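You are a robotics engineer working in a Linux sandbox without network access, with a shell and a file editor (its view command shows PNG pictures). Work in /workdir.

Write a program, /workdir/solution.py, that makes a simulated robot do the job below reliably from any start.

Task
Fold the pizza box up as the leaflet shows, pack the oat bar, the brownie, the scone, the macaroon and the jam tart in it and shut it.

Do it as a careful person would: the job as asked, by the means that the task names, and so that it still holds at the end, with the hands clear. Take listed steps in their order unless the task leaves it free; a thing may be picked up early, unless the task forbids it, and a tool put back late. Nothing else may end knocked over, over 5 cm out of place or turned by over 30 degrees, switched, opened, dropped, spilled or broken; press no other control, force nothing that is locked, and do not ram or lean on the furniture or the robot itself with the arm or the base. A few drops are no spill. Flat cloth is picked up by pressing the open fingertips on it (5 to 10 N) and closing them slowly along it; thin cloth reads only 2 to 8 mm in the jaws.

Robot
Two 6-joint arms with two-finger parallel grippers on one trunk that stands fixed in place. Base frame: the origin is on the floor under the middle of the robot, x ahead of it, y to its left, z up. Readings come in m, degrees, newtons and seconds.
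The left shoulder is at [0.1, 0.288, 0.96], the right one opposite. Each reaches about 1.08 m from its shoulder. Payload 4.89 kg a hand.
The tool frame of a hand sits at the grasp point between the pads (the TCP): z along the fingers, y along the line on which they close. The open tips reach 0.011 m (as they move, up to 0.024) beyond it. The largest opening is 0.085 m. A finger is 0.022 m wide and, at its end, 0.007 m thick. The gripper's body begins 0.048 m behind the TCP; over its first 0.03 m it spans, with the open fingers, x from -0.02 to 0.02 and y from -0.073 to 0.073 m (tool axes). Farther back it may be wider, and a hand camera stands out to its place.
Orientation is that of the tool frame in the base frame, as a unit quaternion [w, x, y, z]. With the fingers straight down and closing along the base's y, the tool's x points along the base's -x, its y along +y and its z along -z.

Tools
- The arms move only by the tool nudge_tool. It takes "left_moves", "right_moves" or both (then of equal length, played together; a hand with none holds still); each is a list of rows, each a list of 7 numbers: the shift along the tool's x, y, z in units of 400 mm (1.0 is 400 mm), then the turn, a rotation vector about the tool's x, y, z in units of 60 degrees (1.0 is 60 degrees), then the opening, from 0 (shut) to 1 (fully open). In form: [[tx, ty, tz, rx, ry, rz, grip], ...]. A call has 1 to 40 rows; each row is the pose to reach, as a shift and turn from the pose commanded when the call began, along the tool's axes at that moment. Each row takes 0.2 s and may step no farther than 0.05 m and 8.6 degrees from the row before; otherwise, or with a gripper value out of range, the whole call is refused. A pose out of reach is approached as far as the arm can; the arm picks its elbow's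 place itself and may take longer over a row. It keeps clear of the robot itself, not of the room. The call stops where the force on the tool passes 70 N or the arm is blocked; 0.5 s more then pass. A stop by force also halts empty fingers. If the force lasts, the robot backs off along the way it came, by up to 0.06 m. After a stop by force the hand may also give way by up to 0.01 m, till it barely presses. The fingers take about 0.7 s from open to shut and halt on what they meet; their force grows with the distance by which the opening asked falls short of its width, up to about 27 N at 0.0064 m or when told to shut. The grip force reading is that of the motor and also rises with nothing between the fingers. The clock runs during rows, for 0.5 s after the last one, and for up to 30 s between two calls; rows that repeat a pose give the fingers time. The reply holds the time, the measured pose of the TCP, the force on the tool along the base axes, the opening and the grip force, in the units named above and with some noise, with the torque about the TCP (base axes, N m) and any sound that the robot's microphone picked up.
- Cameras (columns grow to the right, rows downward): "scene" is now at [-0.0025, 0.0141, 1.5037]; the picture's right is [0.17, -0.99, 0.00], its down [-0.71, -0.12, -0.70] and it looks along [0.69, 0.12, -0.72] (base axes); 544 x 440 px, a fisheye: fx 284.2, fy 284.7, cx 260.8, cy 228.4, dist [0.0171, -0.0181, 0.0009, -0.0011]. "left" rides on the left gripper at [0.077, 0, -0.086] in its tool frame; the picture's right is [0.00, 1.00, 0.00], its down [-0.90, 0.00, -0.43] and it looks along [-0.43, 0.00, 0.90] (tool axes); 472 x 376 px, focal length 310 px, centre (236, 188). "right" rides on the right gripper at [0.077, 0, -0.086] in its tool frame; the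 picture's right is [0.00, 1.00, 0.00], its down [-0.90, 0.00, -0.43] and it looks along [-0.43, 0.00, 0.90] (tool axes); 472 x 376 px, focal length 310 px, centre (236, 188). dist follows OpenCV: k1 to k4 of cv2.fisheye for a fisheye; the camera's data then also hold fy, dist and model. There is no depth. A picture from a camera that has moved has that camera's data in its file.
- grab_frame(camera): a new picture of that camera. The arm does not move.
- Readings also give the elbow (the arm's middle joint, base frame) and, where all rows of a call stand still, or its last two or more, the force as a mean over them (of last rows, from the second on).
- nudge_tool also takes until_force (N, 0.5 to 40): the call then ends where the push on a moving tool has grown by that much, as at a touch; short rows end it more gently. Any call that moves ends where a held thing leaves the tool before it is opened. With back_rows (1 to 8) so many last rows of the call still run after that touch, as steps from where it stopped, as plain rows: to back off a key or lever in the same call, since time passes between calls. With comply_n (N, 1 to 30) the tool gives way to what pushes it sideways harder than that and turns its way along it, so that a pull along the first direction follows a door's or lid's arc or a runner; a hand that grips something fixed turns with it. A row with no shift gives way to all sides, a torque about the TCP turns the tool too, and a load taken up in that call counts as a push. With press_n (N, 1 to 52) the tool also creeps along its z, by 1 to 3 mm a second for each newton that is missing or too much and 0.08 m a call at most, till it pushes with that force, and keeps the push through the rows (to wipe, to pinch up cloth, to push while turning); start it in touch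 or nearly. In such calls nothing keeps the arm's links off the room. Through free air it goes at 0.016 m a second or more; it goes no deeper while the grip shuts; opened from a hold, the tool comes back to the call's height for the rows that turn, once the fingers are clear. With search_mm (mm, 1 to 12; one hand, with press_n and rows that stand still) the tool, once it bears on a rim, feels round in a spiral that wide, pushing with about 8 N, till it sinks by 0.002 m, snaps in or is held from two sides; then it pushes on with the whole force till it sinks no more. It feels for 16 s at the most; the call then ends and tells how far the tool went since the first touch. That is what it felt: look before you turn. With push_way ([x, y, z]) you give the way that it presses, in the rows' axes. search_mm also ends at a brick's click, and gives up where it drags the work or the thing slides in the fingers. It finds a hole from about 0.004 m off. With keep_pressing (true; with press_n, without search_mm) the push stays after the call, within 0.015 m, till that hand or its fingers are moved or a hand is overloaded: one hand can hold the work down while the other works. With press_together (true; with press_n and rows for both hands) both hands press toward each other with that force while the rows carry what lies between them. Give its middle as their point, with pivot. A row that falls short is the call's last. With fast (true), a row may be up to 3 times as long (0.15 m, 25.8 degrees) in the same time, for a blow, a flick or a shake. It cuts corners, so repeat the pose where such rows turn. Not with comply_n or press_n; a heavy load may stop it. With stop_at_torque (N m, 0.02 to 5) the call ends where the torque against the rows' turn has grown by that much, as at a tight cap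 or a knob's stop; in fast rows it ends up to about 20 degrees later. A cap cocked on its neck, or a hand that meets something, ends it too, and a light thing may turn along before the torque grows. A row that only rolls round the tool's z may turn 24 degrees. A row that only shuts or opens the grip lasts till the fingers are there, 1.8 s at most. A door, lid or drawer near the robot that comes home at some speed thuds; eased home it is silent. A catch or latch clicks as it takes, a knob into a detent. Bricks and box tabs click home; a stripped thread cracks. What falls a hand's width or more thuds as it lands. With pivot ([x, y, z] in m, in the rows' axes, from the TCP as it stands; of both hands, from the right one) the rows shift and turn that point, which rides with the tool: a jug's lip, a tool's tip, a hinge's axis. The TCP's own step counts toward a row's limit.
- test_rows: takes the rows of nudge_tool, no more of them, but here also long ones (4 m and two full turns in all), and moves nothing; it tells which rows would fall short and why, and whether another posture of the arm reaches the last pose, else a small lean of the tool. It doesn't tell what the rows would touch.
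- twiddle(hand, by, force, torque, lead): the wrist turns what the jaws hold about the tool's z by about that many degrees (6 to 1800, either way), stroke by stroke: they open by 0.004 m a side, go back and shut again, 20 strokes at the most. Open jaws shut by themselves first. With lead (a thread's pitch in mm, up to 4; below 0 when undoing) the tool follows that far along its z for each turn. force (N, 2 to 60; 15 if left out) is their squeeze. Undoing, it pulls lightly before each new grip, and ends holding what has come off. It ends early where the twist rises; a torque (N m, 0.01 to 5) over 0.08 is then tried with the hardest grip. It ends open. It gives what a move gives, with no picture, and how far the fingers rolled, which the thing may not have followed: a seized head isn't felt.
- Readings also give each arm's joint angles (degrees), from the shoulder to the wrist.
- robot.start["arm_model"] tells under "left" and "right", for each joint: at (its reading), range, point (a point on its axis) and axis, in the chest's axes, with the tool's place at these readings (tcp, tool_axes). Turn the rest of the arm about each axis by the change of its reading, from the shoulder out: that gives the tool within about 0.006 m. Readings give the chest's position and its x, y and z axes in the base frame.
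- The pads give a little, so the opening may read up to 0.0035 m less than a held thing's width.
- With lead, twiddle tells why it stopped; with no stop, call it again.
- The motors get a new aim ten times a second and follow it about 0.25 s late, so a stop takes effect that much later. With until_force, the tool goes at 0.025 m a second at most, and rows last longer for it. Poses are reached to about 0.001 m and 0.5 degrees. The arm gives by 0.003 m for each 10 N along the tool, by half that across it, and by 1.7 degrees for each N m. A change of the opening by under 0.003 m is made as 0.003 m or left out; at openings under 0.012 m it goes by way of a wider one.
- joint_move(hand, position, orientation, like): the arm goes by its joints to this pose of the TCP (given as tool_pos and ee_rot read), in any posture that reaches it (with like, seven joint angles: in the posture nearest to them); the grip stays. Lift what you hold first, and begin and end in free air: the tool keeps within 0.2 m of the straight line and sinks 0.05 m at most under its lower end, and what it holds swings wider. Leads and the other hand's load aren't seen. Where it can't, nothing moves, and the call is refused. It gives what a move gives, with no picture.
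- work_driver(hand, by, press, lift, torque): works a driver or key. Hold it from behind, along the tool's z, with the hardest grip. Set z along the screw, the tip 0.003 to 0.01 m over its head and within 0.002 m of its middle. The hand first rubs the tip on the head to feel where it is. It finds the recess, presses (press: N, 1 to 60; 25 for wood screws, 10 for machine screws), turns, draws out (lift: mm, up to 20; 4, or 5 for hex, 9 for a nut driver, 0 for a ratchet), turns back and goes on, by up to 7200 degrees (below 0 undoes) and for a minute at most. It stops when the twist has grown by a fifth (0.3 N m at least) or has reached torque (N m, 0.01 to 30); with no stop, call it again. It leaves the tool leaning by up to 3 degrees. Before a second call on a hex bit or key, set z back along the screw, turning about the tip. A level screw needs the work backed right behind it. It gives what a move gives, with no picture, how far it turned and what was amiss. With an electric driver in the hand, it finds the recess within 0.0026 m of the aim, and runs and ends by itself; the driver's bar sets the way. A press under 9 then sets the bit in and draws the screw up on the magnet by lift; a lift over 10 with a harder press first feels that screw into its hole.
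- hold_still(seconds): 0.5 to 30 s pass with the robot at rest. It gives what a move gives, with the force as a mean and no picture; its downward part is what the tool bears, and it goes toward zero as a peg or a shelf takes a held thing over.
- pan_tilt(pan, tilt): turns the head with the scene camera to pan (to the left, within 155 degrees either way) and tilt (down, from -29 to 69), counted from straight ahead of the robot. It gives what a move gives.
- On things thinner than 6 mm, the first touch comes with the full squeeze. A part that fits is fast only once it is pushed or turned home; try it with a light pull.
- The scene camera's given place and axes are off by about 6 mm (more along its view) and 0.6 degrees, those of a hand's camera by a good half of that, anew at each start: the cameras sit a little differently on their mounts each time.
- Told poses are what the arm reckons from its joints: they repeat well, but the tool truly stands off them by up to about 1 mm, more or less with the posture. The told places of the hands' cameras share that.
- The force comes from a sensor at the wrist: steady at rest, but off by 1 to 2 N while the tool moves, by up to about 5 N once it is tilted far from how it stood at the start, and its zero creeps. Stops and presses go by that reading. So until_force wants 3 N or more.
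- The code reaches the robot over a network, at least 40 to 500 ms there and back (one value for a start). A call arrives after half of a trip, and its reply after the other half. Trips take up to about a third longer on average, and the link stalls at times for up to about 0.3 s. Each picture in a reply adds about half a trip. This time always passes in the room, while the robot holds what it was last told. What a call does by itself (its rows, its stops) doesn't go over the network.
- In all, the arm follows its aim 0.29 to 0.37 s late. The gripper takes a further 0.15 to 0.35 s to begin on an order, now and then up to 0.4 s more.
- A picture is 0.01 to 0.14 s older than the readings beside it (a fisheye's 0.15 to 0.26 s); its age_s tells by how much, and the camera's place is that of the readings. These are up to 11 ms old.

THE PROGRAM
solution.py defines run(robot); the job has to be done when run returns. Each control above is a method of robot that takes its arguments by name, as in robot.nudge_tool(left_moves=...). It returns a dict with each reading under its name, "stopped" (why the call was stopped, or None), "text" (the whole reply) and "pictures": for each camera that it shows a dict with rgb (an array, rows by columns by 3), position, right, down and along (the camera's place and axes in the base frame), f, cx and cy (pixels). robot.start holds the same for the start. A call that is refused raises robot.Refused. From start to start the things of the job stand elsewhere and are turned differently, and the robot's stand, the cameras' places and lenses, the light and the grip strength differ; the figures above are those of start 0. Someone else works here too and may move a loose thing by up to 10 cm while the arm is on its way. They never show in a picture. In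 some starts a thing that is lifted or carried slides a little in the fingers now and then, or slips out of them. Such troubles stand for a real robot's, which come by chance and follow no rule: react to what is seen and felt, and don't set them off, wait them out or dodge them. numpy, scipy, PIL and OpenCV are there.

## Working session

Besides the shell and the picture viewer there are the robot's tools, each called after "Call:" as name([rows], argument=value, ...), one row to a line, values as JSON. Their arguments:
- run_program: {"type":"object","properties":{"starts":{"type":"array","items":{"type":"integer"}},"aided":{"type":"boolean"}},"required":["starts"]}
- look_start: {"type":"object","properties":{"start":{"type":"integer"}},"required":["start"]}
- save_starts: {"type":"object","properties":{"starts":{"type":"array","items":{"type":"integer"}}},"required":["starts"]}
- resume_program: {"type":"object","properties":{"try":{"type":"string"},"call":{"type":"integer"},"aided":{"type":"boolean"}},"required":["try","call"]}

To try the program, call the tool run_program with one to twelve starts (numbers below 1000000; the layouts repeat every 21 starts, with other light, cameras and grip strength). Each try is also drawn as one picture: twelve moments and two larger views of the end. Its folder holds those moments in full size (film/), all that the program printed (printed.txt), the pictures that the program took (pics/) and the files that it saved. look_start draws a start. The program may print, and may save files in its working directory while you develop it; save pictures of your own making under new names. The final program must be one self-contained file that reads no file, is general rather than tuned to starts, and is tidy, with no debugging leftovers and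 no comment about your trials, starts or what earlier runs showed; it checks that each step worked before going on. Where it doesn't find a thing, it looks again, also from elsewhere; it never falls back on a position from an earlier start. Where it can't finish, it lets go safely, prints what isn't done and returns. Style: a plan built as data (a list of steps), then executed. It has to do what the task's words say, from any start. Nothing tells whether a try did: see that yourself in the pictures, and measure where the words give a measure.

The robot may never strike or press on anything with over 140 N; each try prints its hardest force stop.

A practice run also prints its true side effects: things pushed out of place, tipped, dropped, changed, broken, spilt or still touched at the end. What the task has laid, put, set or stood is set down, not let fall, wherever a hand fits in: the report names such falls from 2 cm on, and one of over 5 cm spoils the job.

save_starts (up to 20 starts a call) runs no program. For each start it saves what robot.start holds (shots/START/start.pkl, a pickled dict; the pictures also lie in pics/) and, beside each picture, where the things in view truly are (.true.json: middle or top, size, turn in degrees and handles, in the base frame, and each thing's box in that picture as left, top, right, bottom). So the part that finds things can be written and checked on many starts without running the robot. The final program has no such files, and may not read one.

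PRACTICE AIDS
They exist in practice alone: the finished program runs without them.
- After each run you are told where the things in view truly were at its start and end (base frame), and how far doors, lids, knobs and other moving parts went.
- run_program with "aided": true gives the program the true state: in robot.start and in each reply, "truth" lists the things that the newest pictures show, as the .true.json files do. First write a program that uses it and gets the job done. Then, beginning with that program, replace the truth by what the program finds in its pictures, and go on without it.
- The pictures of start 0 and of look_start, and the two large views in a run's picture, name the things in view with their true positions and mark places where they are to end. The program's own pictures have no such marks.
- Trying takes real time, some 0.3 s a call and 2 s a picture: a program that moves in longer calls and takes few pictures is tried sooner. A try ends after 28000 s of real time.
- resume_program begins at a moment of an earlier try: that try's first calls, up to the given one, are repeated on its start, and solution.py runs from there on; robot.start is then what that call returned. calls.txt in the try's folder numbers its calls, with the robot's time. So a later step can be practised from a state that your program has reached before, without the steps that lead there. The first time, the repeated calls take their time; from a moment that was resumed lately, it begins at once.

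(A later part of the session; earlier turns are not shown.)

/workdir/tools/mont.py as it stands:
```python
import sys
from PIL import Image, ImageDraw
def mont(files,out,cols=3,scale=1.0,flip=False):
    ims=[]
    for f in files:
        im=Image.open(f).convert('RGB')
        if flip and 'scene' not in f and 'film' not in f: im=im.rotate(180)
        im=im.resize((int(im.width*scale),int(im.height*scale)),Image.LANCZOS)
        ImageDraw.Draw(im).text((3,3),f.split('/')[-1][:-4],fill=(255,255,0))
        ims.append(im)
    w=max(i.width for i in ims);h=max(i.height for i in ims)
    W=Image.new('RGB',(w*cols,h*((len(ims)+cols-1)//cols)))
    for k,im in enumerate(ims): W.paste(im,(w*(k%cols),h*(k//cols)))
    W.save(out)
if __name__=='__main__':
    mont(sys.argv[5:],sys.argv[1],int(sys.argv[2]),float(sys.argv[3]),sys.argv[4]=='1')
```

```bash
cd /workdir && for i in $(seq 1 18); do if ! kill -0 18668 2>/dev/null; then break; fi; sleep 5; done; cat /tmp/m2a.txt | cut -c1-200 | tail -30; tail -20 /tmp/all.log | cut -c1-200
```

```text
lid (-35, -0.04, 30, 0.04) (0, 24, 0, 1) 56 45 2520
0 ok sim 1119 calls 739 cpu 60 looks 39 weakest [(10, 57), (10, 65), (11, 62)]
lid (-35, -0.04, 30, 0.04) (0, 24, 0, 1) 74 45 3330
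1 ok sim 1120 calls 735 cpu 68 looks 39 weakest [(5, 45), (7, 87), (8, 62)]
lid (-35, -0.04, 30, 0.04) (0, 24, 0, 1) 56 45 2520
2 ok sim 1129 calls 735 cpu 60 looks 39 weakest [(10, 65), (11, 62), (12, 57)]
lid (0, 0, -30, 0.04) (0, 24, 15, 1) 38 19 722
3 ok sim 1185 calls 765 cpu 48 looks 41 weakest [(3, 59), (4, 18), (7, 56)]
lid (-35, -0.04, 30, 0.04) (0, 24, 0, 1) 71 45 3195
4 ok sim 1146 calls 739 cpu 74 looks 39 weakest [(10, 64), (11, 62), (12, 57)]
lid (-35, -0.04, 30, 0.04) (0, 24, 0, 1) 60 45 2700
5 ok sim 1133 calls 739 cpu 60 looks 39 weakest [(10, 65), (11, 63), (12, 57)]
lid (-35, -0.04, 30, 0.04) (0, 24, 0, 1) 25 45 1125
6 ok sim 1128 calls 735 cpu 55 looks 39 weakest [(7, 88), (8, 63), (11, 62)]
lid (-35, -0.04, 30, 0.04) (0, 24, 0, 1) 67 45 3015
7 ok sim 1096 calls 735 cpu 62 looks 39 weakest [(6, 72), (9, 58), (9, 64)]
lid (-35, -0.04, 30, 0.04) (0, 24, 0, 1) 66 45 2970
8 ok sim 1133 calls 737 cpu 64 looks 39 weakest [(10, 64), (11, 64), (12, 57)]
lid (-35, -0.04, 30, 0.04) (0, 24, 0, 1) 62 45 2790
9 ok sim 1119 calls 733 cpu 46 looks 39 weakest [(9, 65), (11, 65), (12, 48)]
lid (-35, -0.04, 30, 0.04) (0, 24, 0, 1) 56 45 2520
10 ok sim 1127 calls 737 cpu 48 looks 39 weakest [(6, 61), (8, 58), (8, 64)]
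lid (-35, -0.04, 30, 0.04) (0, 24, 0, 1) 65 40 2600
11 ok sim 1144 calls 737 cpu 60 looks 39 weakest [(9, 66), (10, 56), (11, 58)]
lid (-35, -0.04, 30, 0.04) (0, 24, 0, 1) 48 45 2160
12 ok sim 1097 calls 726 cpu 65 looks 39 weakest [(7, 88), (8, 65), (8, 73)]
lid (-35, -0.04, 30, 0.04) (0, 24, 0, 1) 57 45 2565
13 ok sim 1114 calls 735 cpu 64 looks 39 weakest [(6, 59), (9, 58), (9, 64)]
lid (0, 0, 30, 0.04) (-0.045, 24, 0, 1) 27 22 594
14 ok sim 1244 calls 804 cpu 45 looks 41 weakest [(5, 14), (8, 56), (8, 56)]
lid (-35, -0.04, 30, 0.04) (0, 24, 0, 1) 73 45 3285
15 ok sim 1128 calls 739 cpu 74 looks 39 weakest [(10, 57), (10, 65), (11, 76)]
lid (0, 0, -30, 0.04) (0, 24, 15, 1) 34 19 646
16 ok sim 1160 calls 759 cpu 43 looks 41 weakest [(3, 59), (4, 60), (4, 16)]
lid (-35, -0.04, 30, 0.04) (0, 24, 0, 1) 62 45 2790
17 ok sim 1138 calls 739 cpu 59 looks 39 weakest [(10, 65), (11, 61), (12, 57)]
lid (-35, -0.04, 30, 0.04) (0, 24, 0, 1) 56 45 2520
18 ok sim 1145 calls 741 cpu 52 looks 39 weakest [(10, 65), (11, 61), (12, 57)]
lid (-35, -0.04, 30, 0.04) (0, 24, 0, 1) 73 45 3285
19 ok sim 1154 calls 741 cpu 62 looks 39 weakest [(10, 65), (11, 52), (11, 52)]
lid (0, 0, -30, 0.04) (0, 24, 15, 1) 37 19 703
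20 ok sim 1149 calls 755 cpu 45 looks 41 weakest [(4, 12), (6, 97), (8, 59)]
```

Call:
run_program(starts=[462,465,467,469,471,473,476,478,479,480,481,482], aided=false)

```text
start 462: the program ran to its end; ended at 1427 s after 604 calls; force stops 0; side effects: none; picture: runs/070_start462/film.png
truly, at the start (base frame, m): pizza box middle [0.757, 0.064, 0.741], turned -173.0 degrees; oat bar middle [0.97, 0.446, 0.76], turned -38.0 degrees; pizza box inside top [0.757, 0.062, 0.743], turned -173.0 degrees; brownie middle [0.887, 0.502, 0.762], turned -118.0 degrees; scone middle [0.955, 0.356, 0.763], turned -104.0 degrees; macaroon middle [0.881, 0.403, 0.763], turned 146.0 degrees; jam tart middle [0.809, 0.454, 0.76], turned 146.0 degrees; pizza box right side middle [0.641, 0.049, 0.741], turned to 0.0 degrees (shut 90.0, open 0.0); pizza box right back ear middle [0.657, -0.071, 0.741], turned to 0.0 degrees (shut 90.0, open 0.0); pizza box right front ear middle [0.626, 0.17, 0.741], turned to -0.0 degrees (shut 90.0, open 0.0); pizza box back wall middle [0.773, -0.057, 0.741], turned to -0.0 degrees (shut 90.0, open 0.0); pizza box right lid wing middle [0.683, -0.19, 0.741], turned to 0.0 degrees (shut 90.0, open 0.0); pizza box inner wall middle [0.734, 0.24, 0.741], turned to 0.0 degrees (shut 90.0, open 0.0); pizza box front wall middle [0.741, 0.185, 0.741], turned to -0.0 degrees (shut 90.0, open 0.0); pizza box wall top middle [0.738, 0.213, 0.741], turned to -0.0 degrees (shut 90.0, open 0.0); pizza box lid middle [0.788, -0.172, 0.741], turned to 0.0 degrees (shut 90.0, open 0.0)
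truly, at the end (base frame, m): pizza box middle [0.738, 0.131, 0.741], turned 179.0 degrees; pizza box wall top middle [0.739, 0.225, 0.792], turned to 88.1 degrees (shut 90.0, open 0.0); pizza box right side middle [0.647, 0.132, 0.767], turned to 89.5 degrees (shut 90.0, open 0.0); pizza box front wall middle [0.739, 0.228, 0.767], turned to 89.4 degrees (shut 90.0, open 0.0)
truly, parts that move: pizza box right side turns from 90 (shut) to 0 (open) degrees: 0 at the start, -0.1 to 137.6 on the way, 89.5 at the end; pizza box right back ear turns from 90 (shut) to 0 (open) degrees: 0 at the start, -0.9 to 152.8 on the way, 89.8 at the end; pizza box right front ear turns from 90 (shut) to 0 (open) degrees: -0 at the start, -6.3 to 146.8 on the way, 89.6 at the end; pizza box back wall turns from 90 (shut) to 0 (open) degrees: -0 at the start, -0.3 to 89.2 on the way, 88.6 at the end; pizza box right lid wing turns from 90 (shut) to 0 (open) degrees: 0 at the start, -3 to 153 on the way, 91 at the end; pizza box inner wall turns from 90 (shut) to 0 (open) degrees: 0 at the start, 0 to 121.8 on the way, 91 at the end; pizza box front wall turns from 90 (shut) to 0 (open) degrees: -0 at the start, -0.2 to 92.9 on the way, 89.4 at the end; pizza box wall top turns from 90 (shut) to 0 (open) degrees: -0 at the start, -0 to 93.6 on the way, 88.1 at the end
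pack the jam tart: the jam tart is not between the fingers
The box is folded, packed and shut.

start 465: the program ran to its end; ended at 1500 s after 628 calls; force stops 0; side effects: none; picture: runs/070_start465/film.png
truly, at the start (base frame, m): pizza box middle [0.628, -0.379, 0.741], turned 150.0 degrees; oat bar middle [0.933, -0.173, 0.76], turned -137.0 degrees; pizza box inside top [0.627, -0.38, 0.743], turned 150.0 degrees; brownie middle [1.001, -0.1, 0.762], turned 143.0 degrees; scone middle [0.847, -0.145, 0.763], turned 157.0 degrees; macaroon middle [0.904, -0.078, 0.763], turned 47.0 degrees; jam tart middle [0.965, -0.015, 0.76], turned 47.0 degrees; pizza box right side middle [0.527, -0.321, 0.741], turned to 0.0 degrees (shut 90.0, open 0.0); pizza box right back ear middle [0.466, -0.426, 0.741], turned to 0.0 degrees (shut 90.0, open 0.0); pizza box right front ear middle [0.588, -0.215, 0.741], turned to -0.0 degrees (shut 90.0, open 0.0); pizza box back wall middle [0.567, -0.484, 0.741], turned to -0.0 degrees (shut 90.0, open 0.0); pizza box front wall middle [0.689, -0.273, 0.741], turned to -0.0 degrees (shut 90.0, open 0.0); pizza box wall top middle [0.703, -0.249, 0.741], turned to -0.0 degrees (shut 90.0, open 0.0); pizza box inner wall middle [0.717, -0.225, 0.741], turned to 0.0 degrees (shut 90.0, open 0.0); pizza box right lid wing middle [0.415, -0.535, 0.741], turned to 0.0 degrees (shut 90.0, open 0.0); pizza box left side middle [0.729, -0.437, 0.741], turned to 0.0 degrees (shut 90.0, open 0.0)
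truly, at the end (base frame, m): 
truly, parts that move: pizza box right side turns from 90 (shut) to 0 (open) degrees: 0 at the start, 0 to 136.4 on the way, 89.4 at the end; pizza box right back ear turns from 90 (shut) to 0 (open) degrees: 0 at the start, -3.9 to 151.8 on the way, 89.7 at the end; pizza box right front ear turns from 90 (shut) to 0 (open) degrees: -0 at the start, -3.9 to 147.1 on the way, 89.6 at the end; pizza box back wall turns from 90 (shut) to 0 (open) degrees: -0 at the start, -0.2 to 90.5 on the way, 90.1 at the end; pizza box front wall turns from 90 (shut) to 0 (open) degrees: -0 at the start, -0 to 94 on the way, 89.4 at the end; pizza box wall top turns from 90 (shut) to 0 (open) degrees: -0 at the start, -0 to 91.3 on the way, 85.3 at the end; pizza box inner wall turns from 90 (shut) to 0 (open) degrees: 0 at the start, 0 to 123.5 on the way, 93.8 at the end; pizza box right lid wing turns from 90 (shut) to 0 (open) degrees: 0 at the start, -2.4 to 153.3 on the way, 90.7 at the end
pack the oat bar: the fingers came down on the oat bar
The box is folded, packed and shut.

start 467: the program ran to its end; ended at 1598 s after 614 calls; force stops 0; side effects: none; picture: runs/070_start467/film.png
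truly, at the start (base frame, m): pizza box middle [0.785, 0.035, 0.741], turned -175.0 degrees; oat bar middle [0.769, 0.463, 0.76], turned 128.0 degrees; pizza box inside top [0.786, 0.033, 0.743], turned -175.0 degrees; brownie middle [0.836, 0.389, 0.762], turned 48.0 degrees; scone middle [0.805, 0.547, 0.763], turned 62.0 degrees; macaroon middle [0.866, 0.484, 0.763], turned -48.0 degrees; jam tart middle [0.924, 0.417, 0.76], turned -48.0 degrees; pizza box right side middle [0.669, 0.025, 0.741], turned to 0.0 degrees (shut 90.0, open 0.0); pizza box right back ear middle [0.68, -0.096, 0.741], turned to 0.0 degrees (shut 90.0, open 0.0); pizza box right front ear middle [0.658, 0.147, 0.741], turned to -0.0 degrees (shut 90.0, open 0.0); pizza box back wall middle [0.796, -0.086, 0.741], turned to -0.0 degrees (shut 90.0, open 0.0); pizza box right lid wing middle [0.701, -0.215, 0.741], turned to 0.0 degrees (shut 90.0, open 0.0); pizza box front wall middle [0.775, 0.156, 0.741], turned to -0.0 degrees (shut 90.0, open 0.0); pizza box inner wall middle [0.77, 0.212, 0.741], turned to 0.0 degrees (shut 90.0, open 0.0); pizza box wall top middle [0.772, 0.185, 0.741], turned to -0.0 degrees (shut 90.0, open 0.0); serving board middle [0.834, 0.454, 0.745], turned 42.0 degrees
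truly, at the end (base frame, m): pizza box middle [0.736, 0.131, 0.741], turned 180.0 degrees; pizza box wall top middle [0.737, 0.224, 0.792], turned to 87.8 degrees (shut 90.0, open 0.0); pizza box front wall middle [0.737, 0.228, 0.767], turned to 89.4 degrees (shut 90.0, open 0.0); pizza box right side middle [0.644, 0.131, 0.767], turned to 89.5 degrees (shut 90.0, open 0.0)
truly, parts that move: pizza box right side turns from 90 (shut) to 0 (open) degrees: 0 at the start, 0 to 136.6 on the way, 89.5 at the end; pizza box right back ear turns from 90 (shut) to 0 (open) degrees: 0 at the start, -1 to 152.8 on the way, 89.9 at the end; pizza box right front ear turns from 90 (shut) to 0 (open) degrees: -0 at the start, -4.2 to 147.5 on the way, 89.6 at the end; pizza box back wall turns from 90 (shut) to 0 (open) degrees: -0 at the start, -0.2 to 90.5 on the way, 89.7 at the end; pizza box right lid wing turns from 90 (shut) to 0 (open) degrees: 0 at the start, -3.7 to 154.3 on the way, 91.8 at the end; pizza box front wall turns from 90 (shut) to 0 (open) degrees: -0 at the start, -0.1 to 92.8 on the way, 89.4 at the end; pizza box inner wall turns from 90 (shut) to 0 (open) degrees: 0 at the start, 0 to 122.4 on the way, 91.4 at the end; pizza box wall top turns from 90 (shut) to 0 (open) degrees: -0 at the start, -0.3 to 92.9 on the way, 87.8 at the end
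pack the macaroon: the macaroon is not between the fingers
The box is folded, packed and shut.

start 469: the program ran to its end; ended at 1374 s after 565 calls; force stops 0; side effects: none; picture: runs/070_start469/film.png
truly, at the start (base frame, m): pizza box middle [0.724, 0.024, 0.741], turned 174.0 degrees; oat bar middle [0.874, 0.427, 0.76], turned -29.0 degrees; pizza box inside top [0.724, 0.022, 0.743], turned 174.0 degrees; brownie middle [0.783, 0.469, 0.762], turned -109.0 degrees; scone middle [0.874, 0.335, 0.763], turned -95.0 degrees; macaroon middle [0.792, 0.37, 0.763], turned 155.0 degrees; jam tart middle [0.713, 0.408, 0.76], turned 155.0 degrees; pizza box right side middle [0.608, 0.037, 0.741], turned to 0.0 degrees (shut 90.0, open 0.0); pizza box right back ear middle [0.595, -0.084, 0.741], turned to 0.0 degrees (shut 90.0, open 0.0); pizza box right front ear middle [0.621, 0.158, 0.741], turned to -0.0 degrees (shut 90.0, open 0.0); pizza box back wall middle [0.71, -0.097, 0.741], turned to -0.0 degrees (shut 90.0, open 0.0); pizza box right lid wing middle [0.591, -0.205, 0.741], turned to 0.0 degrees (shut 90.0, open 0.0); pizza box front wall middle [0.737, 0.145, 0.741], turned to -0.0 degrees (shut 90.0, open 0.0); pizza box wall top middle [0.74, 0.173, 0.741], turned to -0.0 degrees (shut 90.0, open 0.0); pizza box lid middle [0.698, -0.213, 0.741], turned to 0.0 degrees (shut 90.0, open 0.0); pizza box inner wall middle [0.743, 0.201, 0.741], turned to 0.0 degrees (shut 90.0, open 0.0)
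truly, at the end (base frame, m): pizza box middle [0.689, 0.13, 0.741], turned -180.0 degrees; pizza box wall top middle [0.688, 0.223, 0.792], turned to 89.0 degrees (shut 90.0, open 0.0); pizza box right side middle [0.597, 0.129, 0.767], turned to 89.5 degrees (shut 90.0, open 0.0); pizza box right lid wing middle [0.602, 0.127, 0.768], turned to 90.9 degrees (shut 90.0, open 0.0); pizza box front wall middle [0.688, 0.227, 0.767], turned to 89.4 degrees (shut 90.0, open 0.0); pizza box lid flap middle [0.688, 0.216, 0.764], turned to 88.1 degrees (shut 90.0, open 0.0); pizza box lid middle [0.689, 0.125, 0.788], turned to 92.1 degrees (shut 90.0, open 0.0); pizza box right back ear middle [0.626, 0.036, 0.767], turned to 89.9 degrees (shut 90.0, open 0.0)
truly, parts that move: pizza box right side turns from 90 (shut) to 0 (open) degrees: 0 at the start, 0 to 136.3 on the way, 89.5 at the end; pizza box right back ear turns from 90 (shut) to 0 (open) degrees: 0 at the start, -3.6 to 152.4 on the way, 89.9 at the end; pizza box right front ear turns from 90 (shut) to 0 (open) degrees: -0 at the start, -3.6 to 147.1 on the way, 89.6 at the end; pizza box back wall turns from 90 (shut) to 0 (open) degrees: -0 at the start, -0.3 to 90.4 on the way, 89.9 at the end; pizza box right lid wing turns from 90 (shut) to 0 (open) degrees: 0 at the start, -2.8 to 152.8 on the way, 90.9 at the end; pizza box front wall turns from 90 (shut) to 0 (open) degrees: -0 at the start, -0.2 to 93.1 on the way, 89.4 at the end; pizza box wall top turns from 90 (shut) to 0 (open) degrees: -0 at the start, -0 to 93.5 on the way, 89 at the end; pizza box lid turns from 90 (shut) to 0 (open) degrees: 0 at the start, -2 to 92.1 on the way, 92.1 at the end
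The box is folded, packed and shut.

start 471: the program ran to its end; ended at 1486 s after 596 calls; force stops 0; side effects: none; picture: runs/070_start471/film.png
truly, at the start (base frame, m): pizza box middle [0.778, 0.022, 0.741], turned 168.0 degrees; oat bar middle [0.845, 0.451, 0.76], turned 59.0 degrees; pizza box inside top [0.778, 0.02, 0.743], turned 168.0 degrees; brownie middle [0.799, 0.362, 0.762], turned -21.0 degrees; scone middle [0.936, 0.448, 0.763], turned -7.0 degrees; macaroon middle [0.899, 0.368, 0.763], turned -117.0 degrees; jam tart middle [0.857, 0.29, 0.76], turned -117.0 degrees; pizza box right back ear middle [0.639, -0.073, 0.741], turned to 0.0 degrees (shut 90.0, open 0.0); pizza box right side middle [0.664, 0.046, 0.741], turned to 0.0 degrees (shut 90.0, open 0.0); pizza box right lid wing middle [0.623, -0.193, 0.741], turned to 0.0 degrees (shut 90.0, open 0.0); pizza box back wall middle [0.753, -0.098, 0.741], turned to -0.0 degrees (shut 90.0, open 0.0); pizza box lid middle [0.728, -0.211, 0.741], turned to 0.0 degrees (shut 90.0, open 0.0); pizza box right front ear middle [0.69, 0.166, 0.741], turned to -0.0 degrees (shut 90.0, open 0.0); pizza box left back ear middle [0.867, -0.121, 0.741], turned to 0.0 degrees (shut 90.0, open 0.0); pizza box lid flap middle [0.705, -0.321, 0.741], turned to 0.0 degrees (shut 90.0, open 0.0); pizza box front wall middle [0.803, 0.141, 0.741], turned to -0.0 degrees (shut 90.0, open 0.0)
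truly, at the end (base frame, m): pizza box middle [0.739, 0.093, 0.741], turned 180.0 degrees; pizza box right side middle [0.648, 0.093, 0.767], turned to 89.4 degrees (shut 90.0, open 0.0); pizza box wall top middle [0.74, 0.187, 0.792], turned to 87.2 degrees (shut 90.0, open 0.0); pizza box right lid wing middle [0.654, 0.091, 0.768], turned to 93.3 degrees (shut 90.0, open 0.0); pizza box front wall middle [0.74, 0.19, 0.767], turned to 89.4 degrees (shut 90.0, open 0.0); pizza box inner wall middle [0.74, 0.183, 0.767], turned to 92.0 degrees (shut 90.0, open 0.0)
truly, parts that move: pizza box right back ear turns from 90 (shut) to 0 (open) degrees: 0 at the start, -5.1 to 152.4 on the way, 89.7 at the end; pizza box right side turns from 90 (shut) to 0 (open) degrees: 0 at the start, 0 to 137 on the way, 89.4 at the end; pizza box right lid wing turns from 90 (shut) to 0 (open) degrees: 0 at the start, -2.4 to 156.7 on the way, 93.3 at the end; pizza box back wall turns from 90 (shut) to 0 (open) degrees: -0 at the start, -0 to 90.5 on the way, 90 at the end; pizza box lid turns from 90 (shut) to 0 (open) degrees: 0 at the start, -1 to 92.1 on the way, 92.1 at the end; pizza box right front ear turns from 90 (shut) to 0 (open) degrees: -0 at the start, -5.1 to 147.3 on the way, 89.6 at the end; pizza box left back ear turns from 90 (shut) to 0 (open) degrees: 0 at the start, -4.6 to 149.2 on the way, 89.6 at the end; pizza box lid flap turns from 90 (shut) to 0 (open) degrees: 0 at the start, 0 to 122.9 on the way, 88.1 at the end
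pack the oat bar: the oat bar is not between the fingers
The box is folded, packed and shut.

start 473: the program ran to its end; ended at 1535 s after 602 calls; force stops 0; side effects: none; picture: runs/070_start473/film.png
truly, at the start (base frame, m): pizza box middle [0.83, -0.023, 0.741], turned 155.0 degrees; oat bar middle [0.935, 0.373, 0.76], turned -58.0 degrees; pizza box inside top [0.83, -0.024, 0.743], turned 155.0 degrees; brownie middle [0.876, 0.454, 0.762], turned -138.0 degrees; scone middle [0.89, 0.293, 0.763], turned -124.0 degrees; macaroon middle [0.836, 0.363, 0.763], turned 126.0 degrees; jam tart middle [0.786, 0.435, 0.76], turned 126.0 degrees; pizza box right lid wing middle [0.63, -0.195, 0.741], turned to 0.0 degrees (shut 90.0, open 0.0); pizza box right back ear middle [0.673, -0.082, 0.741], turned to 0.0 degrees (shut 90.0, open 0.0); pizza box right side middle [0.725, 0.027, 0.741], turned to 0.0 degrees (shut 90.0, open 0.0); pizza box lid middle [0.728, -0.238, 0.741], turned to 0.0 degrees (shut 90.0, open 0.0); pizza box back wall middle [0.778, -0.133, 0.741], turned to -0.0 degrees (shut 90.0, open 0.0); pizza box lid flap middle [0.68, -0.339, 0.741], turned to 0.0 degrees (shut 90.0, open 0.0); serving board middle [0.871, 0.389, 0.745], turned -144.0 degrees; pizza box left lid wing middle [0.823, -0.287, 0.741], turned to 0.0 degrees (shut 90.0, open 0.0)
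truly, at the end (base frame, m): pizza box middle [0.787, 0.091, 0.741], turned 180.0 degrees; pizza box right side middle [0.695, 0.092, 0.767], turned to 89.5 degrees (shut 90.0, open 0.0)
truly, parts that move: pizza box right lid wing turns from 90 (shut) to 0 (open) degrees: 0 at the start, -2.8 to 157.6 on the way, 93.8 at the end; pizza box right back ear turns from 90 (shut) to 0 (open) degrees: 0 at the start, -0.8 to 152.9 on the way, 90.2 at the end; pizza box right side turns from 90 (shut) to 0 (open) degrees: 0 at the start, 0 to 137.6 on the way, 89.5 at the end; pizza box lid turns from 90 (shut) to 0 (open) degrees: 0 at the start, -1 to 92.6 on the way, 92.6 at the end; pizza box back wall turns from 90 (shut) to 0 (open) degrees: -0 at the start, -0 to 90.5 on the way, 89.5 at the end; pizza box lid flap turns from 90 (shut) to 0 (open) degrees: 0 at the start, 0 to 120.4 on the way, 87.5 at the end; pizza box left lid wing turns from 90 (shut) to 0 (open) degrees: 0 at the start, 0 to 160 on the way, 95.7 at the end; pizza box right front ear turns from 90 (shut) to 0 (open) degrees: -0 at the start, -6.2 to 147.5 on the way, 89.6 at the end
The box is folded, packed and shut.

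start 476: the program ran to its end; ended at 1512 s after 616 calls; force stops 0; side effects: none; picture: runs/070_start476/film.png
truly, at the start (base frame, m): pizza box middle [0.574, -0.533, 0.741], turned 137.0 degrees; oat bar middle [0.806, -0.198, 0.76], turned 67.0 degrees; pizza box inside top [0.573, -0.534, 0.743], turned 137.0 degrees; brownie middle [0.774, -0.293, 0.762], turned -13.0 degrees; scone middle [0.897, -0.19, 0.763], turned 1.0 degrees; macaroon middle [0.871, -0.274, 0.763], turned -109.0 degrees; jam tart middle [0.841, -0.356, 0.76], turned -109.0 degrees; leaflet middle [0.69, -0.7, 0.888], turned -135.0 degrees; pizza box right side middle [0.489, -0.453, 0.741], turned to 0.0 degrees (shut 90.0, open 0.0); pizza box right back ear middle [0.407, -0.542, 0.741], turned to 0.0 degrees (shut 90.0, open 0.0); pizza box back wall middle [0.491, -0.622, 0.741], turned to -0.0 degrees (shut 90.0, open 0.0); pizza box right front ear middle [0.573, -0.364, 0.741], turned to -0.0 degrees (shut 90.0, open 0.0); pizza box front wall middle [0.658, -0.444, 0.741], turned to -0.0 degrees (shut 90.0, open 0.0); pizza box left side middle [0.66, -0.613, 0.741], turned to 0.0 degrees (shut 90.0, open 0.0); pizza box left back ear middle [0.576, -0.701, 0.741], turned to 0.0 degrees (shut 90.0, open 0.0); pizza box right lid wing middle [0.331, -0.636, 0.741], turned to 0.0 degrees (shut 90.0, open 0.0)
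truly, at the end (base frame, m): pizza box middle [0.564, -0.408, 0.741], turned 135.0 degrees; pizza box back wall middle [0.496, -0.476, 0.767], turned to 90.2 degrees (shut 90.0, open 0.0); leaflet middle [0.69, -0.7, 0.888], turned -135.0 degrees; pizza box lid middle [0.56, -0.411, 0.788], turned to 91.9 degrees (shut 90.0, open 0.0)
truly, parts that move: pizza box right side turns from 90 (shut) to 0 (open) degrees: 0 at the start, 0 to 138.2 on the way, 89.4 at the end; pizza box right back ear turns from 90 (shut) to 0 (open) degrees: 0 at the start, -0.9 to 151.2 on the way, 89.7 at the end; pizza box back wall turns from 90 (shut) to 0 (open) degrees: -0 at the start, -0.1 to 90.5 on the way, 90.2 at the end; pizza box right front ear turns from 90 (shut) to 0 (open) degrees: -0 at the start, -7.5 to 147 on the way, 89.6 at the end; pizza box front wall turns from 90 (shut) to 0 (open) degrees: -0 at the start, -0.1 to 93.4 on the way, 89.4 at the end; pizza box left side turns from 90 (shut) to 0 (open) degrees: 0 at the start, 0 to 136.6 on the way, 89.4 at the end; pizza box left back ear turns from 90 (shut) to 0 (open) degrees: 0 at the start, -4.2 to 152.3 on the way, 89.7 at the end; pizza box right lid wing turns from 90 (shut) to 0 (open) degrees: 0 at the start, -0.3 to 152.5 on the way, 90.6 at the end
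The box is folded, packed and shut.

start 478: the program ran to its end; ended at 1389 s after 595 calls; force stops 0; side effects: none; picture: runs/070_start478/film.png
truly, at the start (base frame, m): pizza box middle [0.711, -0.38, 0.741], turned 134.0 degrees; oat bar middle [0.955, -0.181, 0.76], turned -125.0 degrees; pizza box inside top [0.709, -0.381, 0.743], turned 134.0 degrees; brownie middle [1.007, -0.096, 0.762], turned 155.0 degrees; scone middle [0.864, -0.171, 0.763], turned 169.0 degrees; macaroon middle [0.908, -0.094, 0.763], turned 59.0 degrees; jam tart middle [0.955, -0.02, 0.76], turned 59.0 degrees; pizza box right back ear middle [0.542, -0.379, 0.741], turned to 0.0 degrees (shut 90.0, open 0.0); pizza box right lid wing middle [0.462, -0.469, 0.741], turned to 0.0 degrees (shut 90.0, open 0.0); pizza box back wall middle [0.622, -0.464, 0.741], turned to -0.0 degrees (shut 90.0, open 0.0); pizza box lid middle [0.538, -0.544, 0.741], turned to 0.0 degrees (shut 90.0, open 0.0); pizza box right side middle [0.63, -0.295, 0.741], turned to 0.0 degrees (shut 90.0, open 0.0); pizza box lid flap middle [0.457, -0.621, 0.741], turned to 0.0 degrees (shut 90.0, open 0.0); pizza box left lid wing middle [0.609, -0.624, 0.741], turned to 0.0 degrees (shut 90.0, open 0.0); pizza box left back ear middle [0.703, -0.548, 0.741], turned to 0.0 degrees (shut 90.0, open 0.0); leaflet middle [0.823, -0.568, 0.888], turned -135.0 degrees
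truly, at the end (base frame, m): 
truly, parts that move: pizza box right back ear turns from 90 (shut) to 0 (open) degrees: 0 at the start, -2.9 to 152.8 on the way, 89.6 at the end; pizza box right lid wing turns from 90 (shut) to 0 (open) degrees: 0 at the start, -2.9 to 150.8 on the way, 89.6 at the end; pizza box back wall turns from 90 (shut) to 0 (open) degrees: -0 at the start, -0 to 90.5 on the way, 90 at the end; pizza box lid turns from 90 (shut) to 0 (open) degrees: 0 at the start, -1.1 to 92.1 on the way, 92.1 at the end; pizza box right side turns from 90 (shut) to 0 (open) degrees: 0 at the start, 0 to 135.9 on the way, 89.4 at the end; pizza box lid flap turns from 90 (shut) to 0 (open) degrees: 0 at the start, 0 to 118.6 on the way, 88.2 at the end; pizza box left lid wing turns from 90 (shut) to 0 (open) degrees: 0 at the start, 0 to 154.8 on the way, 92.1 at the end; pizza box left back ear turns from 90 (shut) to 0 (open) degrees: 0 at the start, -4.5 to 151.8 on the way, 89.6 at the end
The box is folded, packed and shut.

start 479: the program ran to its end; ended at 1400 s after 592 calls; force stops 0; side effects: none; picture: runs/070_start479/film.png
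truly, at the start (base frame, m): pizza box middle [0.75, 0.065, 0.741], turned -179.0 degrees; oat bar middle [0.905, 0.374, 0.76], turned -138.0 degrees; pizza box inside top [0.75, 0.064, 0.743], turned -179.0 degrees; brownie middle [0.974, 0.446, 0.762], turned 142.0 degrees; scone middle [0.818, 0.404, 0.763], turned 156.0 degrees; macaroon middle [0.877, 0.469, 0.763], turned 46.0 degrees; jam tart middle [0.939, 0.532, 0.76], turned 46.0 degrees; pizza box right back ear middle [0.636, -0.058, 0.741], turned to 0.0 degrees (shut 90.0, open 0.0); pizza box right lid wing middle [0.648, -0.178, 0.741], turned to 0.0 degrees (shut 90.0, open 0.0); pizza box right side middle [0.634, 0.063, 0.741], turned to 0.0 degrees (shut 90.0, open 0.0); pizza box back wall middle [0.752, -0.057, 0.741], turned to -0.0 degrees (shut 90.0, open 0.0); pizza box lid middle [0.754, -0.173, 0.741], turned to 0.0 degrees (shut 90.0, open 0.0); pizza box right front ear middle [0.632, 0.186, 0.741], turned to -0.0 degrees (shut 90.0, open 0.0); pizza box lid flap middle [0.757, -0.285, 0.741], turned to 0.0 degrees (shut 90.0, open 0.0); pizza box left back ear middle [0.869, -0.054, 0.741], turned to 0.0 degrees (shut 90.0, open 0.0); pizza box left lid wing middle [0.861, -0.174, 0.741], turned to 0.0 degrees (shut 90.0, open 0.0)
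truly, at the end (base frame, m): pizza box middle [0.74, 0.129, 0.741], turned 180.0 degrees; pizza box wall top middle [0.74, 0.223, 0.792], turned to 88.4 degrees (shut 90.0, open 0.0); pizza box right side middle [0.648, 0.13, 0.767], turned to 89.4 degrees (shut 90.0, open 0.0); pizza box front wall middle [0.74, 0.226, 0.767], turned to 89.4 degrees (shut 90.0, open 0.0)
truly, parts that move: pizza box right back ear turns from 90 (shut) to 0 (open) degrees: 0 at the start, -3.1 to 151.7 on the way, 89.7 at the end; pizza box right lid wing turns from 90 (shut) to 0 (open) degrees: 0 at the start, -2.2 to 155.5 on the way, 92.5 at the end; pizza box right side turns from 90 (shut) to 0 (open) degrees: 0 at the start, -0.1 to 136 on the way, 89.4 at the end; pizza box back wall turns from 90 (shut) to 0 (open) degrees: -0 at the start, -0.1 to 90.5 on the way, 90.1 at the end; pizza box lid turns from 90 (shut) to 0 (open) degrees: 0 at the start, -1 to 91.9 on the way, 91.9 at the end; pizza box right front ear turns from 90 (shut) to 0 (open) degrees: -0 at the start, -3.1 to 147.5 on the way, 89.6 at the end; pizza box lid flap turns from 90 (shut) to 0 (open) degrees: 0 at the start, 0 to 124.6 on the way, 88.3 at the end; pizza box left back ear turns from 90 (shut) to 0 (open) degrees: 0 at the start, -5.4 to 148.6 on the way, 89.7 at the end
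pack the brownie: the fingers came down on the brownie
The box is folded, packed and shut.

start 480: the program ran to its end; ended at 1315 s after 572 calls; force stops 0; side effects: none; picture: runs/070_start480/film.png
truly, at the start (base frame, m): pizza box middle [0.773, 0.007, 0.741], turned 179.0 degrees; oat bar middle [0.881, 0.526, 0.76], turned 84.0 degrees; pizza box inside top [0.773, 0.005, 0.743], turned 179.0 degrees; brownie middle [0.877, 0.426, 0.762], turned 4.0 degrees; scone middle [0.965, 0.561, 0.763], turned 18.0 degrees; macaroon middle [0.965, 0.473, 0.763], turned -92.0 degrees; jam tart middle [0.96, 0.385, 0.76], turned -92.0 degrees; pizza box right side middle [0.657, 0.01, 0.741], turned to 0.0 degrees (shut 90.0, open 0.0); pizza box right back ear middle [0.654, -0.111, 0.741], turned to 0.0 degrees (shut 90.0, open 0.0); pizza box right front ear middle [0.66, 0.133, 0.741], turned to -0.0 degrees (shut 90.0, open 0.0); pizza box back wall middle [0.77, -0.115, 0.741], turned to -0.0 degrees (shut 90.0, open 0.0); pizza box right lid wing middle [0.66, -0.232, 0.741], turned to 0.0 degrees (shut 90.0, open 0.0); pizza box front wall middle [0.776, 0.129, 0.741], turned to -0.0 degrees (shut 90.0, open 0.0); pizza box wall top middle [0.777, 0.157, 0.741], turned to -0.0 degrees (shut 90.0, open 0.0); pizza box lid middle [0.767, -0.231, 0.741], turned to 0.0 degrees (shut 90.0, open 0.0); pizza box inner wall middle [0.778, 0.185, 0.741], turned to 0.0 degrees (shut 90.0, open 0.0)
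truly, at the end (base frame, m): pizza box middle [0.737, 0.13, 0.741], turned 179.0 degrees; pizza box wall top middle [0.738, 0.224, 0.792], turned to 88.7 degrees (shut 90.0, open 0.0); pizza box right side middle [0.645, 0.132, 0.767], turned to 89.5 degrees (shut 90.0, open 0.0); pizza box front wall middle [0.738, 0.227, 0.767], turned to 89.4 degrees (shut 90.0, open 0.0)
truly, parts that move: pizza box right side turns from 90 (shut) to 0 (open) degrees: 0 at the start, 0 to 137 on the way, 89.5 at the end; pizza box right back ear turns from 90 (shut) to 0 (open) degrees: 0 at the start, -5 to 152.9 on the way, 89.7 at the end; pizza box right front ear turns from 90 (shut) to 0 (open) degrees: -0 at the start, -5.1 to 146.9 on the way, 89.6 at the end; pizza box back wall turns from 90 (shut) to 0 (open) degrees: -0 at the start, -0.1 to 90.3 on the way, 89.5 at the end; pizza box right lid wing turns from 90 (shut) to 0 (open) degrees: 0 at the start, -2.3 to 154 on the way, 91.6 at the end; pizza box front wall turns from 90 (shut) to 0 (open) degrees: -0 at the start, -0.2 to 92.9 on the way, 89.4 at the end; pizza box wall top turns from 90 (shut) to 0 (open) degrees: -0 at the start, -0 to 93.8 on the way, 88.7 at the end; pizza box lid turns from 90 (shut) to 0 (open) degrees: 0 at the start, -1 to 92.5 on the way, 92.5 at the end
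The box is folded, packed and shut.

start 481: the program ran to its end; ended at 1374 s after 575 calls; force stops 0; side effects: none; picture: runs/070_start481/film.png
truly, at the start (base frame, m): pizza box middle [0.765, 0.054, 0.741], turned -173.0 degrees; oat bar middle [0.885, 0.516, 0.76], turned 41.0 degrees; pizza box inside top [0.766, 0.053, 0.743], turned -173.0 degrees; brownie middle [0.815, 0.445, 0.762], turned -39.0 degrees; scone middle [0.971, 0.484, 0.763], turned -25.0 degrees; macaroon middle [0.911, 0.42, 0.763], turned -135.0 degrees; jam tart middle [0.847, 0.359, 0.76], turned -135.0 degrees; pizza box right side middle [0.65, 0.04, 0.741], turned to 0.0 degrees (shut 90.0, open 0.0); pizza box right back ear middle [0.664, -0.08, 0.741], turned to 0.0 degrees (shut 90.0, open 0.0); pizza box right front ear middle [0.635, 0.162, 0.741], turned to -0.0 degrees (shut 90.0, open 0.0); pizza box back wall middle [0.78, -0.067, 0.741], turned to -0.0 degrees (shut 90.0, open 0.0); pizza box right lid wing middle [0.688, -0.198, 0.741], turned to 0.0 degrees (shut 90.0, open 0.0); pizza box front wall middle [0.751, 0.175, 0.741], turned to -0.0 degrees (shut 90.0, open 0.0); pizza box wall top middle [0.747, 0.203, 0.741], turned to -0.0 degrees (shut 90.0, open 0.0); pizza box inner wall middle [0.744, 0.231, 0.741], turned to 0.0 degrees (shut 90.0, open 0.0); pizza box lid middle [0.794, -0.182, 0.741], turned to 0.0 degrees (shut 90.0, open 0.0)
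truly, at the end (base frame, m): pizza box middle [0.737, 0.13, 0.741], turned 180.0 degrees; pizza box wall top middle [0.737, 0.224, 0.792], turned to 88.7 degrees (shut 90.0, open 0.0); pizza box front wall middle [0.737, 0.227, 0.767], turned to 89.4 degrees (shut 90.0, open 0.0); pizza box right side middle [0.645, 0.131, 0.767], turned to 89.5 degrees (shut 90.0, open 0.0)
truly, parts that move: pizza box right side turns from 90 (shut) to 0 (open) degrees: 0 at the start, 0 to 138.2 on the way, 89.5 at the end; pizza box right back ear turns from 90 (shut) to 0 (open) degrees: 0 at the start, -0.9 to 152.7 on the way, 89.9 at the end; pizza box right front ear turns from 90 (shut) to 0 (open) degrees: -0 at the start, -7.5 to 147.1 on the way, 89.6 at the end; pizza box back wall turns from 90 (shut) to 0 (open) degrees: -0 at the start, -0.1 to 90.5 on the way, 90 at the end; pizza box right lid wing turns from 90 (shut) to 0 (open) degrees: 0 at the start, -1.6 to 155.9 on the way, 92.7 at the end; pizza box front wall turns from 90 (shut) to 0 (open) degrees: -0 at the start, -0.2 to 92.9 on the way, 89.4 at the end; pizza box wall top turns from 90 (shut) to 0 (open) degrees: -0 at the start, -0 to 94 on the way, 88.7 at the end; pizza box inner wall turns from 90 (shut) to 0 (open) degrees: 0 at the start, 0 to 123.9 on the way, 90.5 at the end
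The box is folded, packed and shut.

start 482: the program ran to its end; ended at 1444 s after 596 calls; force stops 0; side effects: none; picture: runs/070_start482/film.png
truly, at the start (base frame, m): pizza box middle [0.631, -0.38, 0.741], turned 142.0 degrees; oat bar middle [0.858, -0.182, 0.76], turned 149.0 degrees; pizza box inside top [0.63, -0.381, 0.743], turned 142.0 degrees; brownie middle [0.947, -0.228, 0.762], turned 69.0 degrees; scone middle [0.862, -0.091, 0.763], turned 83.0 degrees; macaroon middle [0.942, -0.128, 0.763], turned -27.0 degrees; jam tart middle [1.019, -0.17, 0.76], turned -27.0 degrees; pizza box right back ear middle [0.464, -0.403, 0.741], turned to 0.0 degrees (shut 90.0, open 0.0); pizza box back wall middle [0.556, -0.475, 0.741], turned to -0.0 degrees (shut 90.0, open 0.0); pizza box right lid wing middle [0.398, -0.504, 0.741], turned to 0.0 degrees (shut 90.0, open 0.0); pizza box right side middle [0.539, -0.308, 0.741], turned to 0.0 degrees (shut 90.0, open 0.0); pizza box lid middle [0.484, -0.567, 0.741], turned to 0.0 degrees (shut 90.0, open 0.0); pizza box left back ear middle [0.648, -0.547, 0.741], turned to 0.0 degrees (shut 90.0, open 0.0); pizza box left lid wing middle [0.565, -0.636, 0.741], turned to 0.0 degrees (shut 90.0, open 0.0); pizza box right front ear middle [0.615, -0.211, 0.741], turned to -0.0 degrees (shut 90.0, open 0.0); pizza box lid flap middle [0.414, -0.655, 0.741], turned to 0.0 degrees (shut 90.0, open 0.0)
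truly, at the end (base frame, m): pizza box middle [0.68, -0.292, 0.741], turned 135.0 degrees
truly, parts that move: pizza box right back ear turns from 90 (shut) to 0 (open) degrees: 0 at the start, -8.3 to 152.5 on the way, 89.4 at the end; pizza box back wall turns from 90 (shut) to 0 (open) degrees: -0 at the start, -0 to 90.5 on the way, 87.3 at the end; pizza box right lid wing turns from 90 (shut) to 0 (open) degrees: 0 at the start, -2.2 to 151.8 on the way, 90.1 at the end; pizza box right side turns from 90 (shut) to 0 (open) degrees: 0 at the start, 0 to 138.6 on the way, 89.4 at the end; pizza box lid turns from 90 (shut) to 0 (open) degrees: 0 at the start, -1.2 to 91.6 on the way, 91 at the end; pizza box left back ear turns from 90 (shut) to 0 (open) degrees: 0 at the start, -3.9 to 151.4 on the way, 89.4 at the end; pizza box left lid wing turns from 90 (shut) to 0 (open) degrees: 0 at the start, 0 to 154 on the way, 91.6 at the end; pizza box right front ear turns from 90 (shut) to 0 (open) degrees: -0 at the start, -8.3 to 146.7 on the way, 89.6 at the end
The box is folded, packed and shut.
```

```bash
cd /workdir && for d in runs/070_start*; do echo "== $d"; cat $d/printed.txt | cut -c1-200; done; ls runs/070_start462 runs/070_start462/film; ls runs/070_start462/pics | tail -30
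```

```text
== runs/070_start462
pack the jam tart: the jam tart is not between the fingers
The box is folded, packed and shut.
== runs/070_start465
pack the oat bar: the fingers came down on the oat bar
The box is folded, packed and shut.
== runs/070_start467
pack the macaroon: the macaroon is not between the fingers
The box is folded, packed and shut.
== runs/070_start469
The box is folded, packed and shut.
== runs/070_start471
pack the oat bar: the oat bar is not between the fingers
The box is folded, packed and shut.
== runs/070_start473
The box is folded, packed and shut.
== runs/070_start476
The box is folded, packed and shut.
== runs/070_start478
The box is folded, packed and shut.
== runs/070_start479
pack the brownie: the fingers came down on the brownie
The box is folded, packed and shut.
== runs/070_start480
The box is folded, packed and shut.
== runs/070_start481
The box is folded, packed and shut.
== runs/070_start482
The box is folded, packed and shut.
runs/070_start462:
calls.txt
film
film.png
pics
printed.txt
solution.py

runs/070_start462/film:
00_0s.png
01_40s.png
02_108s.png
03_185s.png
04_300s.png
05_471s.png
06_728s.png
07_903s.png
08_1040s.png
09_1146s.png
10_1269s.png
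11_1427s.png
582_left.json
582_left.png
588_scene.json
588_scene.png
590_scene.json
590_scene.png
593_left.json
593_left.png
596_scene.json
596_scene.png
599_left.json
599_left.png
602_left.json
602_left.png
611_scene.json
611_scene.png
619_left.json
619_left.png
622_left.json
622_left.png
625_left.json
625_left.png
628_left.json
628_left.png
633_left.json
633_left.png
644_left.json
644_left.png
656_left.json
656_left.png
```

View /workdir/runs/070_start462/film.png

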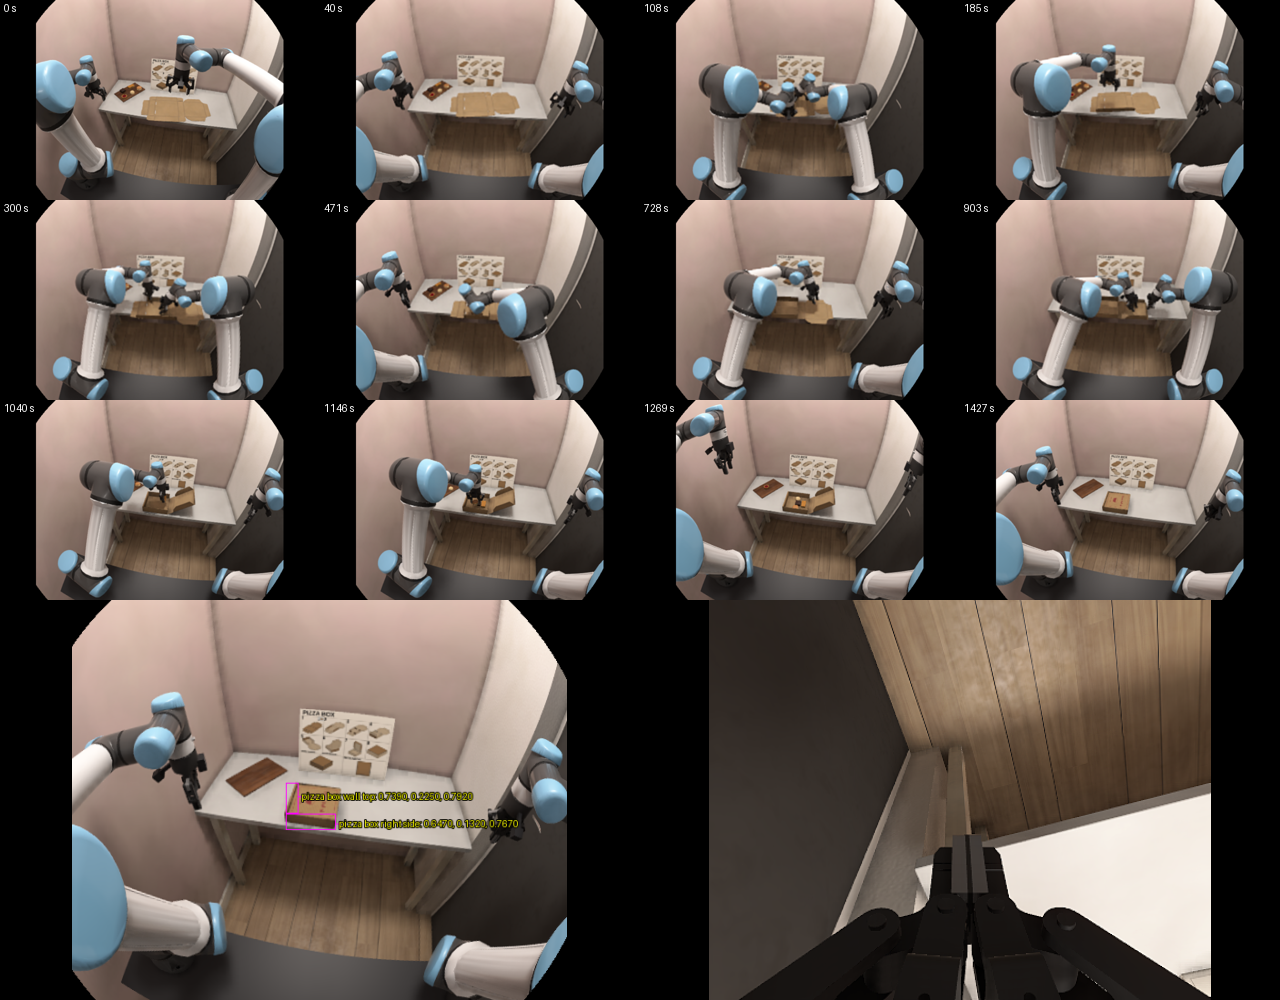

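```bash
cd /workdir && cat /tmp/mont.py; for d in runs/070_start*; do echo "== $d: $(ls $d/pics/*.png | tail -9 | xargs -n1 basename | tr '\n' ' ')"; done; sed -n '/^def plan/,$p' solution.py | head -150
```

```text
import sys,cv2,numpy as np
out,cols,scale=sys.argv[1],int(sys.argv[2]),float(sys.argv[3])
ims=[]
for f in sys.argv[4:]:
    im=cv2.imread(f); im=cv2.resize(im,(int(472*scale),int(376*scale)),interpolation=cv2.INTER_CUBIC if scale>1 else cv2.INTER_AREA)
    cv2.putText(im,'/'.join(f.split('/')[-3::2]),(4,14),0,0.45,(0,0,255),1); ims.append(im)
while len(ims)%cols: ims.append(ims[0]*0)
cv2.imwrite(out,np.vstack([np.hstack(ims[i:i+cols]) for i in range(0,len(ims),cols)]))
== runs/070_start462: 602_left.png 611_scene.png 619_left.png 622_left.png 625_left.png 628_left.png 633_left.png 644_left.png 656_left.png 
== runs/070_start465: 624_right.png 634_scene.png 642_right.png 645_right.png 648_right.png 651_right.png 656_left.png 666_left.png 679_left.png 
== runs/070_start467: 613_left.png 622_scene.png 630_left.png 633_left.png 636_left.png 639_left.png 644_left.png 654_left.png 667_left.png 
== runs/070_start469: 562_left.png 572_scene.png 580_left.png 583_left.png 586_left.png 589_left.png 594_left.png 605_left.png 617_left.png 
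== runs/070_start471: 596_left.png 605_scene.png 613_left.png 616_left.png 619_left.png 622_left.png 627_left.png 638_left.png 650_left.png 
== runs/070_start473: 603_left.png 612_scene.png 620_left.png 623_left.png 626_left.png 629_left.png 634_left.png 644_left.png 657_left.png 
== runs/070_start476: 615_right.png 624_scene.png 632_right.png 635_right.png 638_right.png 642_left.png 648_left.png 659_left.png 671_left.png 
== runs/070_start478: 599_scene.png 604_right.png 611_right.png 614_right.png 617_right.png 620_right.png 624_left.png 635_left.png 647_left.png 
== runs/070_start479: 590_left.png 599_scene.png 607_left.png 610_left.png 613_left.png 616_left.png 621_left.png 631_left.png 644_left.png 
== runs/070_start480: 569_left.png 578_scene.png 586_left.png 589_left.png 592_left.png 595_left.png 600_left.png 611_left.png 623_left.png 
== runs/070_start481: 571_left.png 580_scene.png 589_left.png 592_left.png 595_left.png 598_left.png 603_left.png 613_left.png 626_left.png 
== runs/070_start482: 598_right.png 608_scene.png 616_right.png 619_right.png 622_right.png 625_right.png 629_left.png 639_left.png 652_left.png 
```

```bash
cd /workdir && A=""; B=""; C=""; for d in runs/070_start*; do A="$A $(ls $d/pics/*.png | tail -6 | head -1)"; B="$B $(ls $d/pics/*.png | tail -1)"; C="$C $(ls $d/film/11_*.png)"; done; python3 /tmp/mont.py /tmp/inbox.png 4 0.9 $A; python3 /tmp/mont.py /tmp/last.png 4 0.9 $B; python3 /tmp/mont.py /tmp/ends.png 4 0.9 $C
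```

```text
(no output)
```

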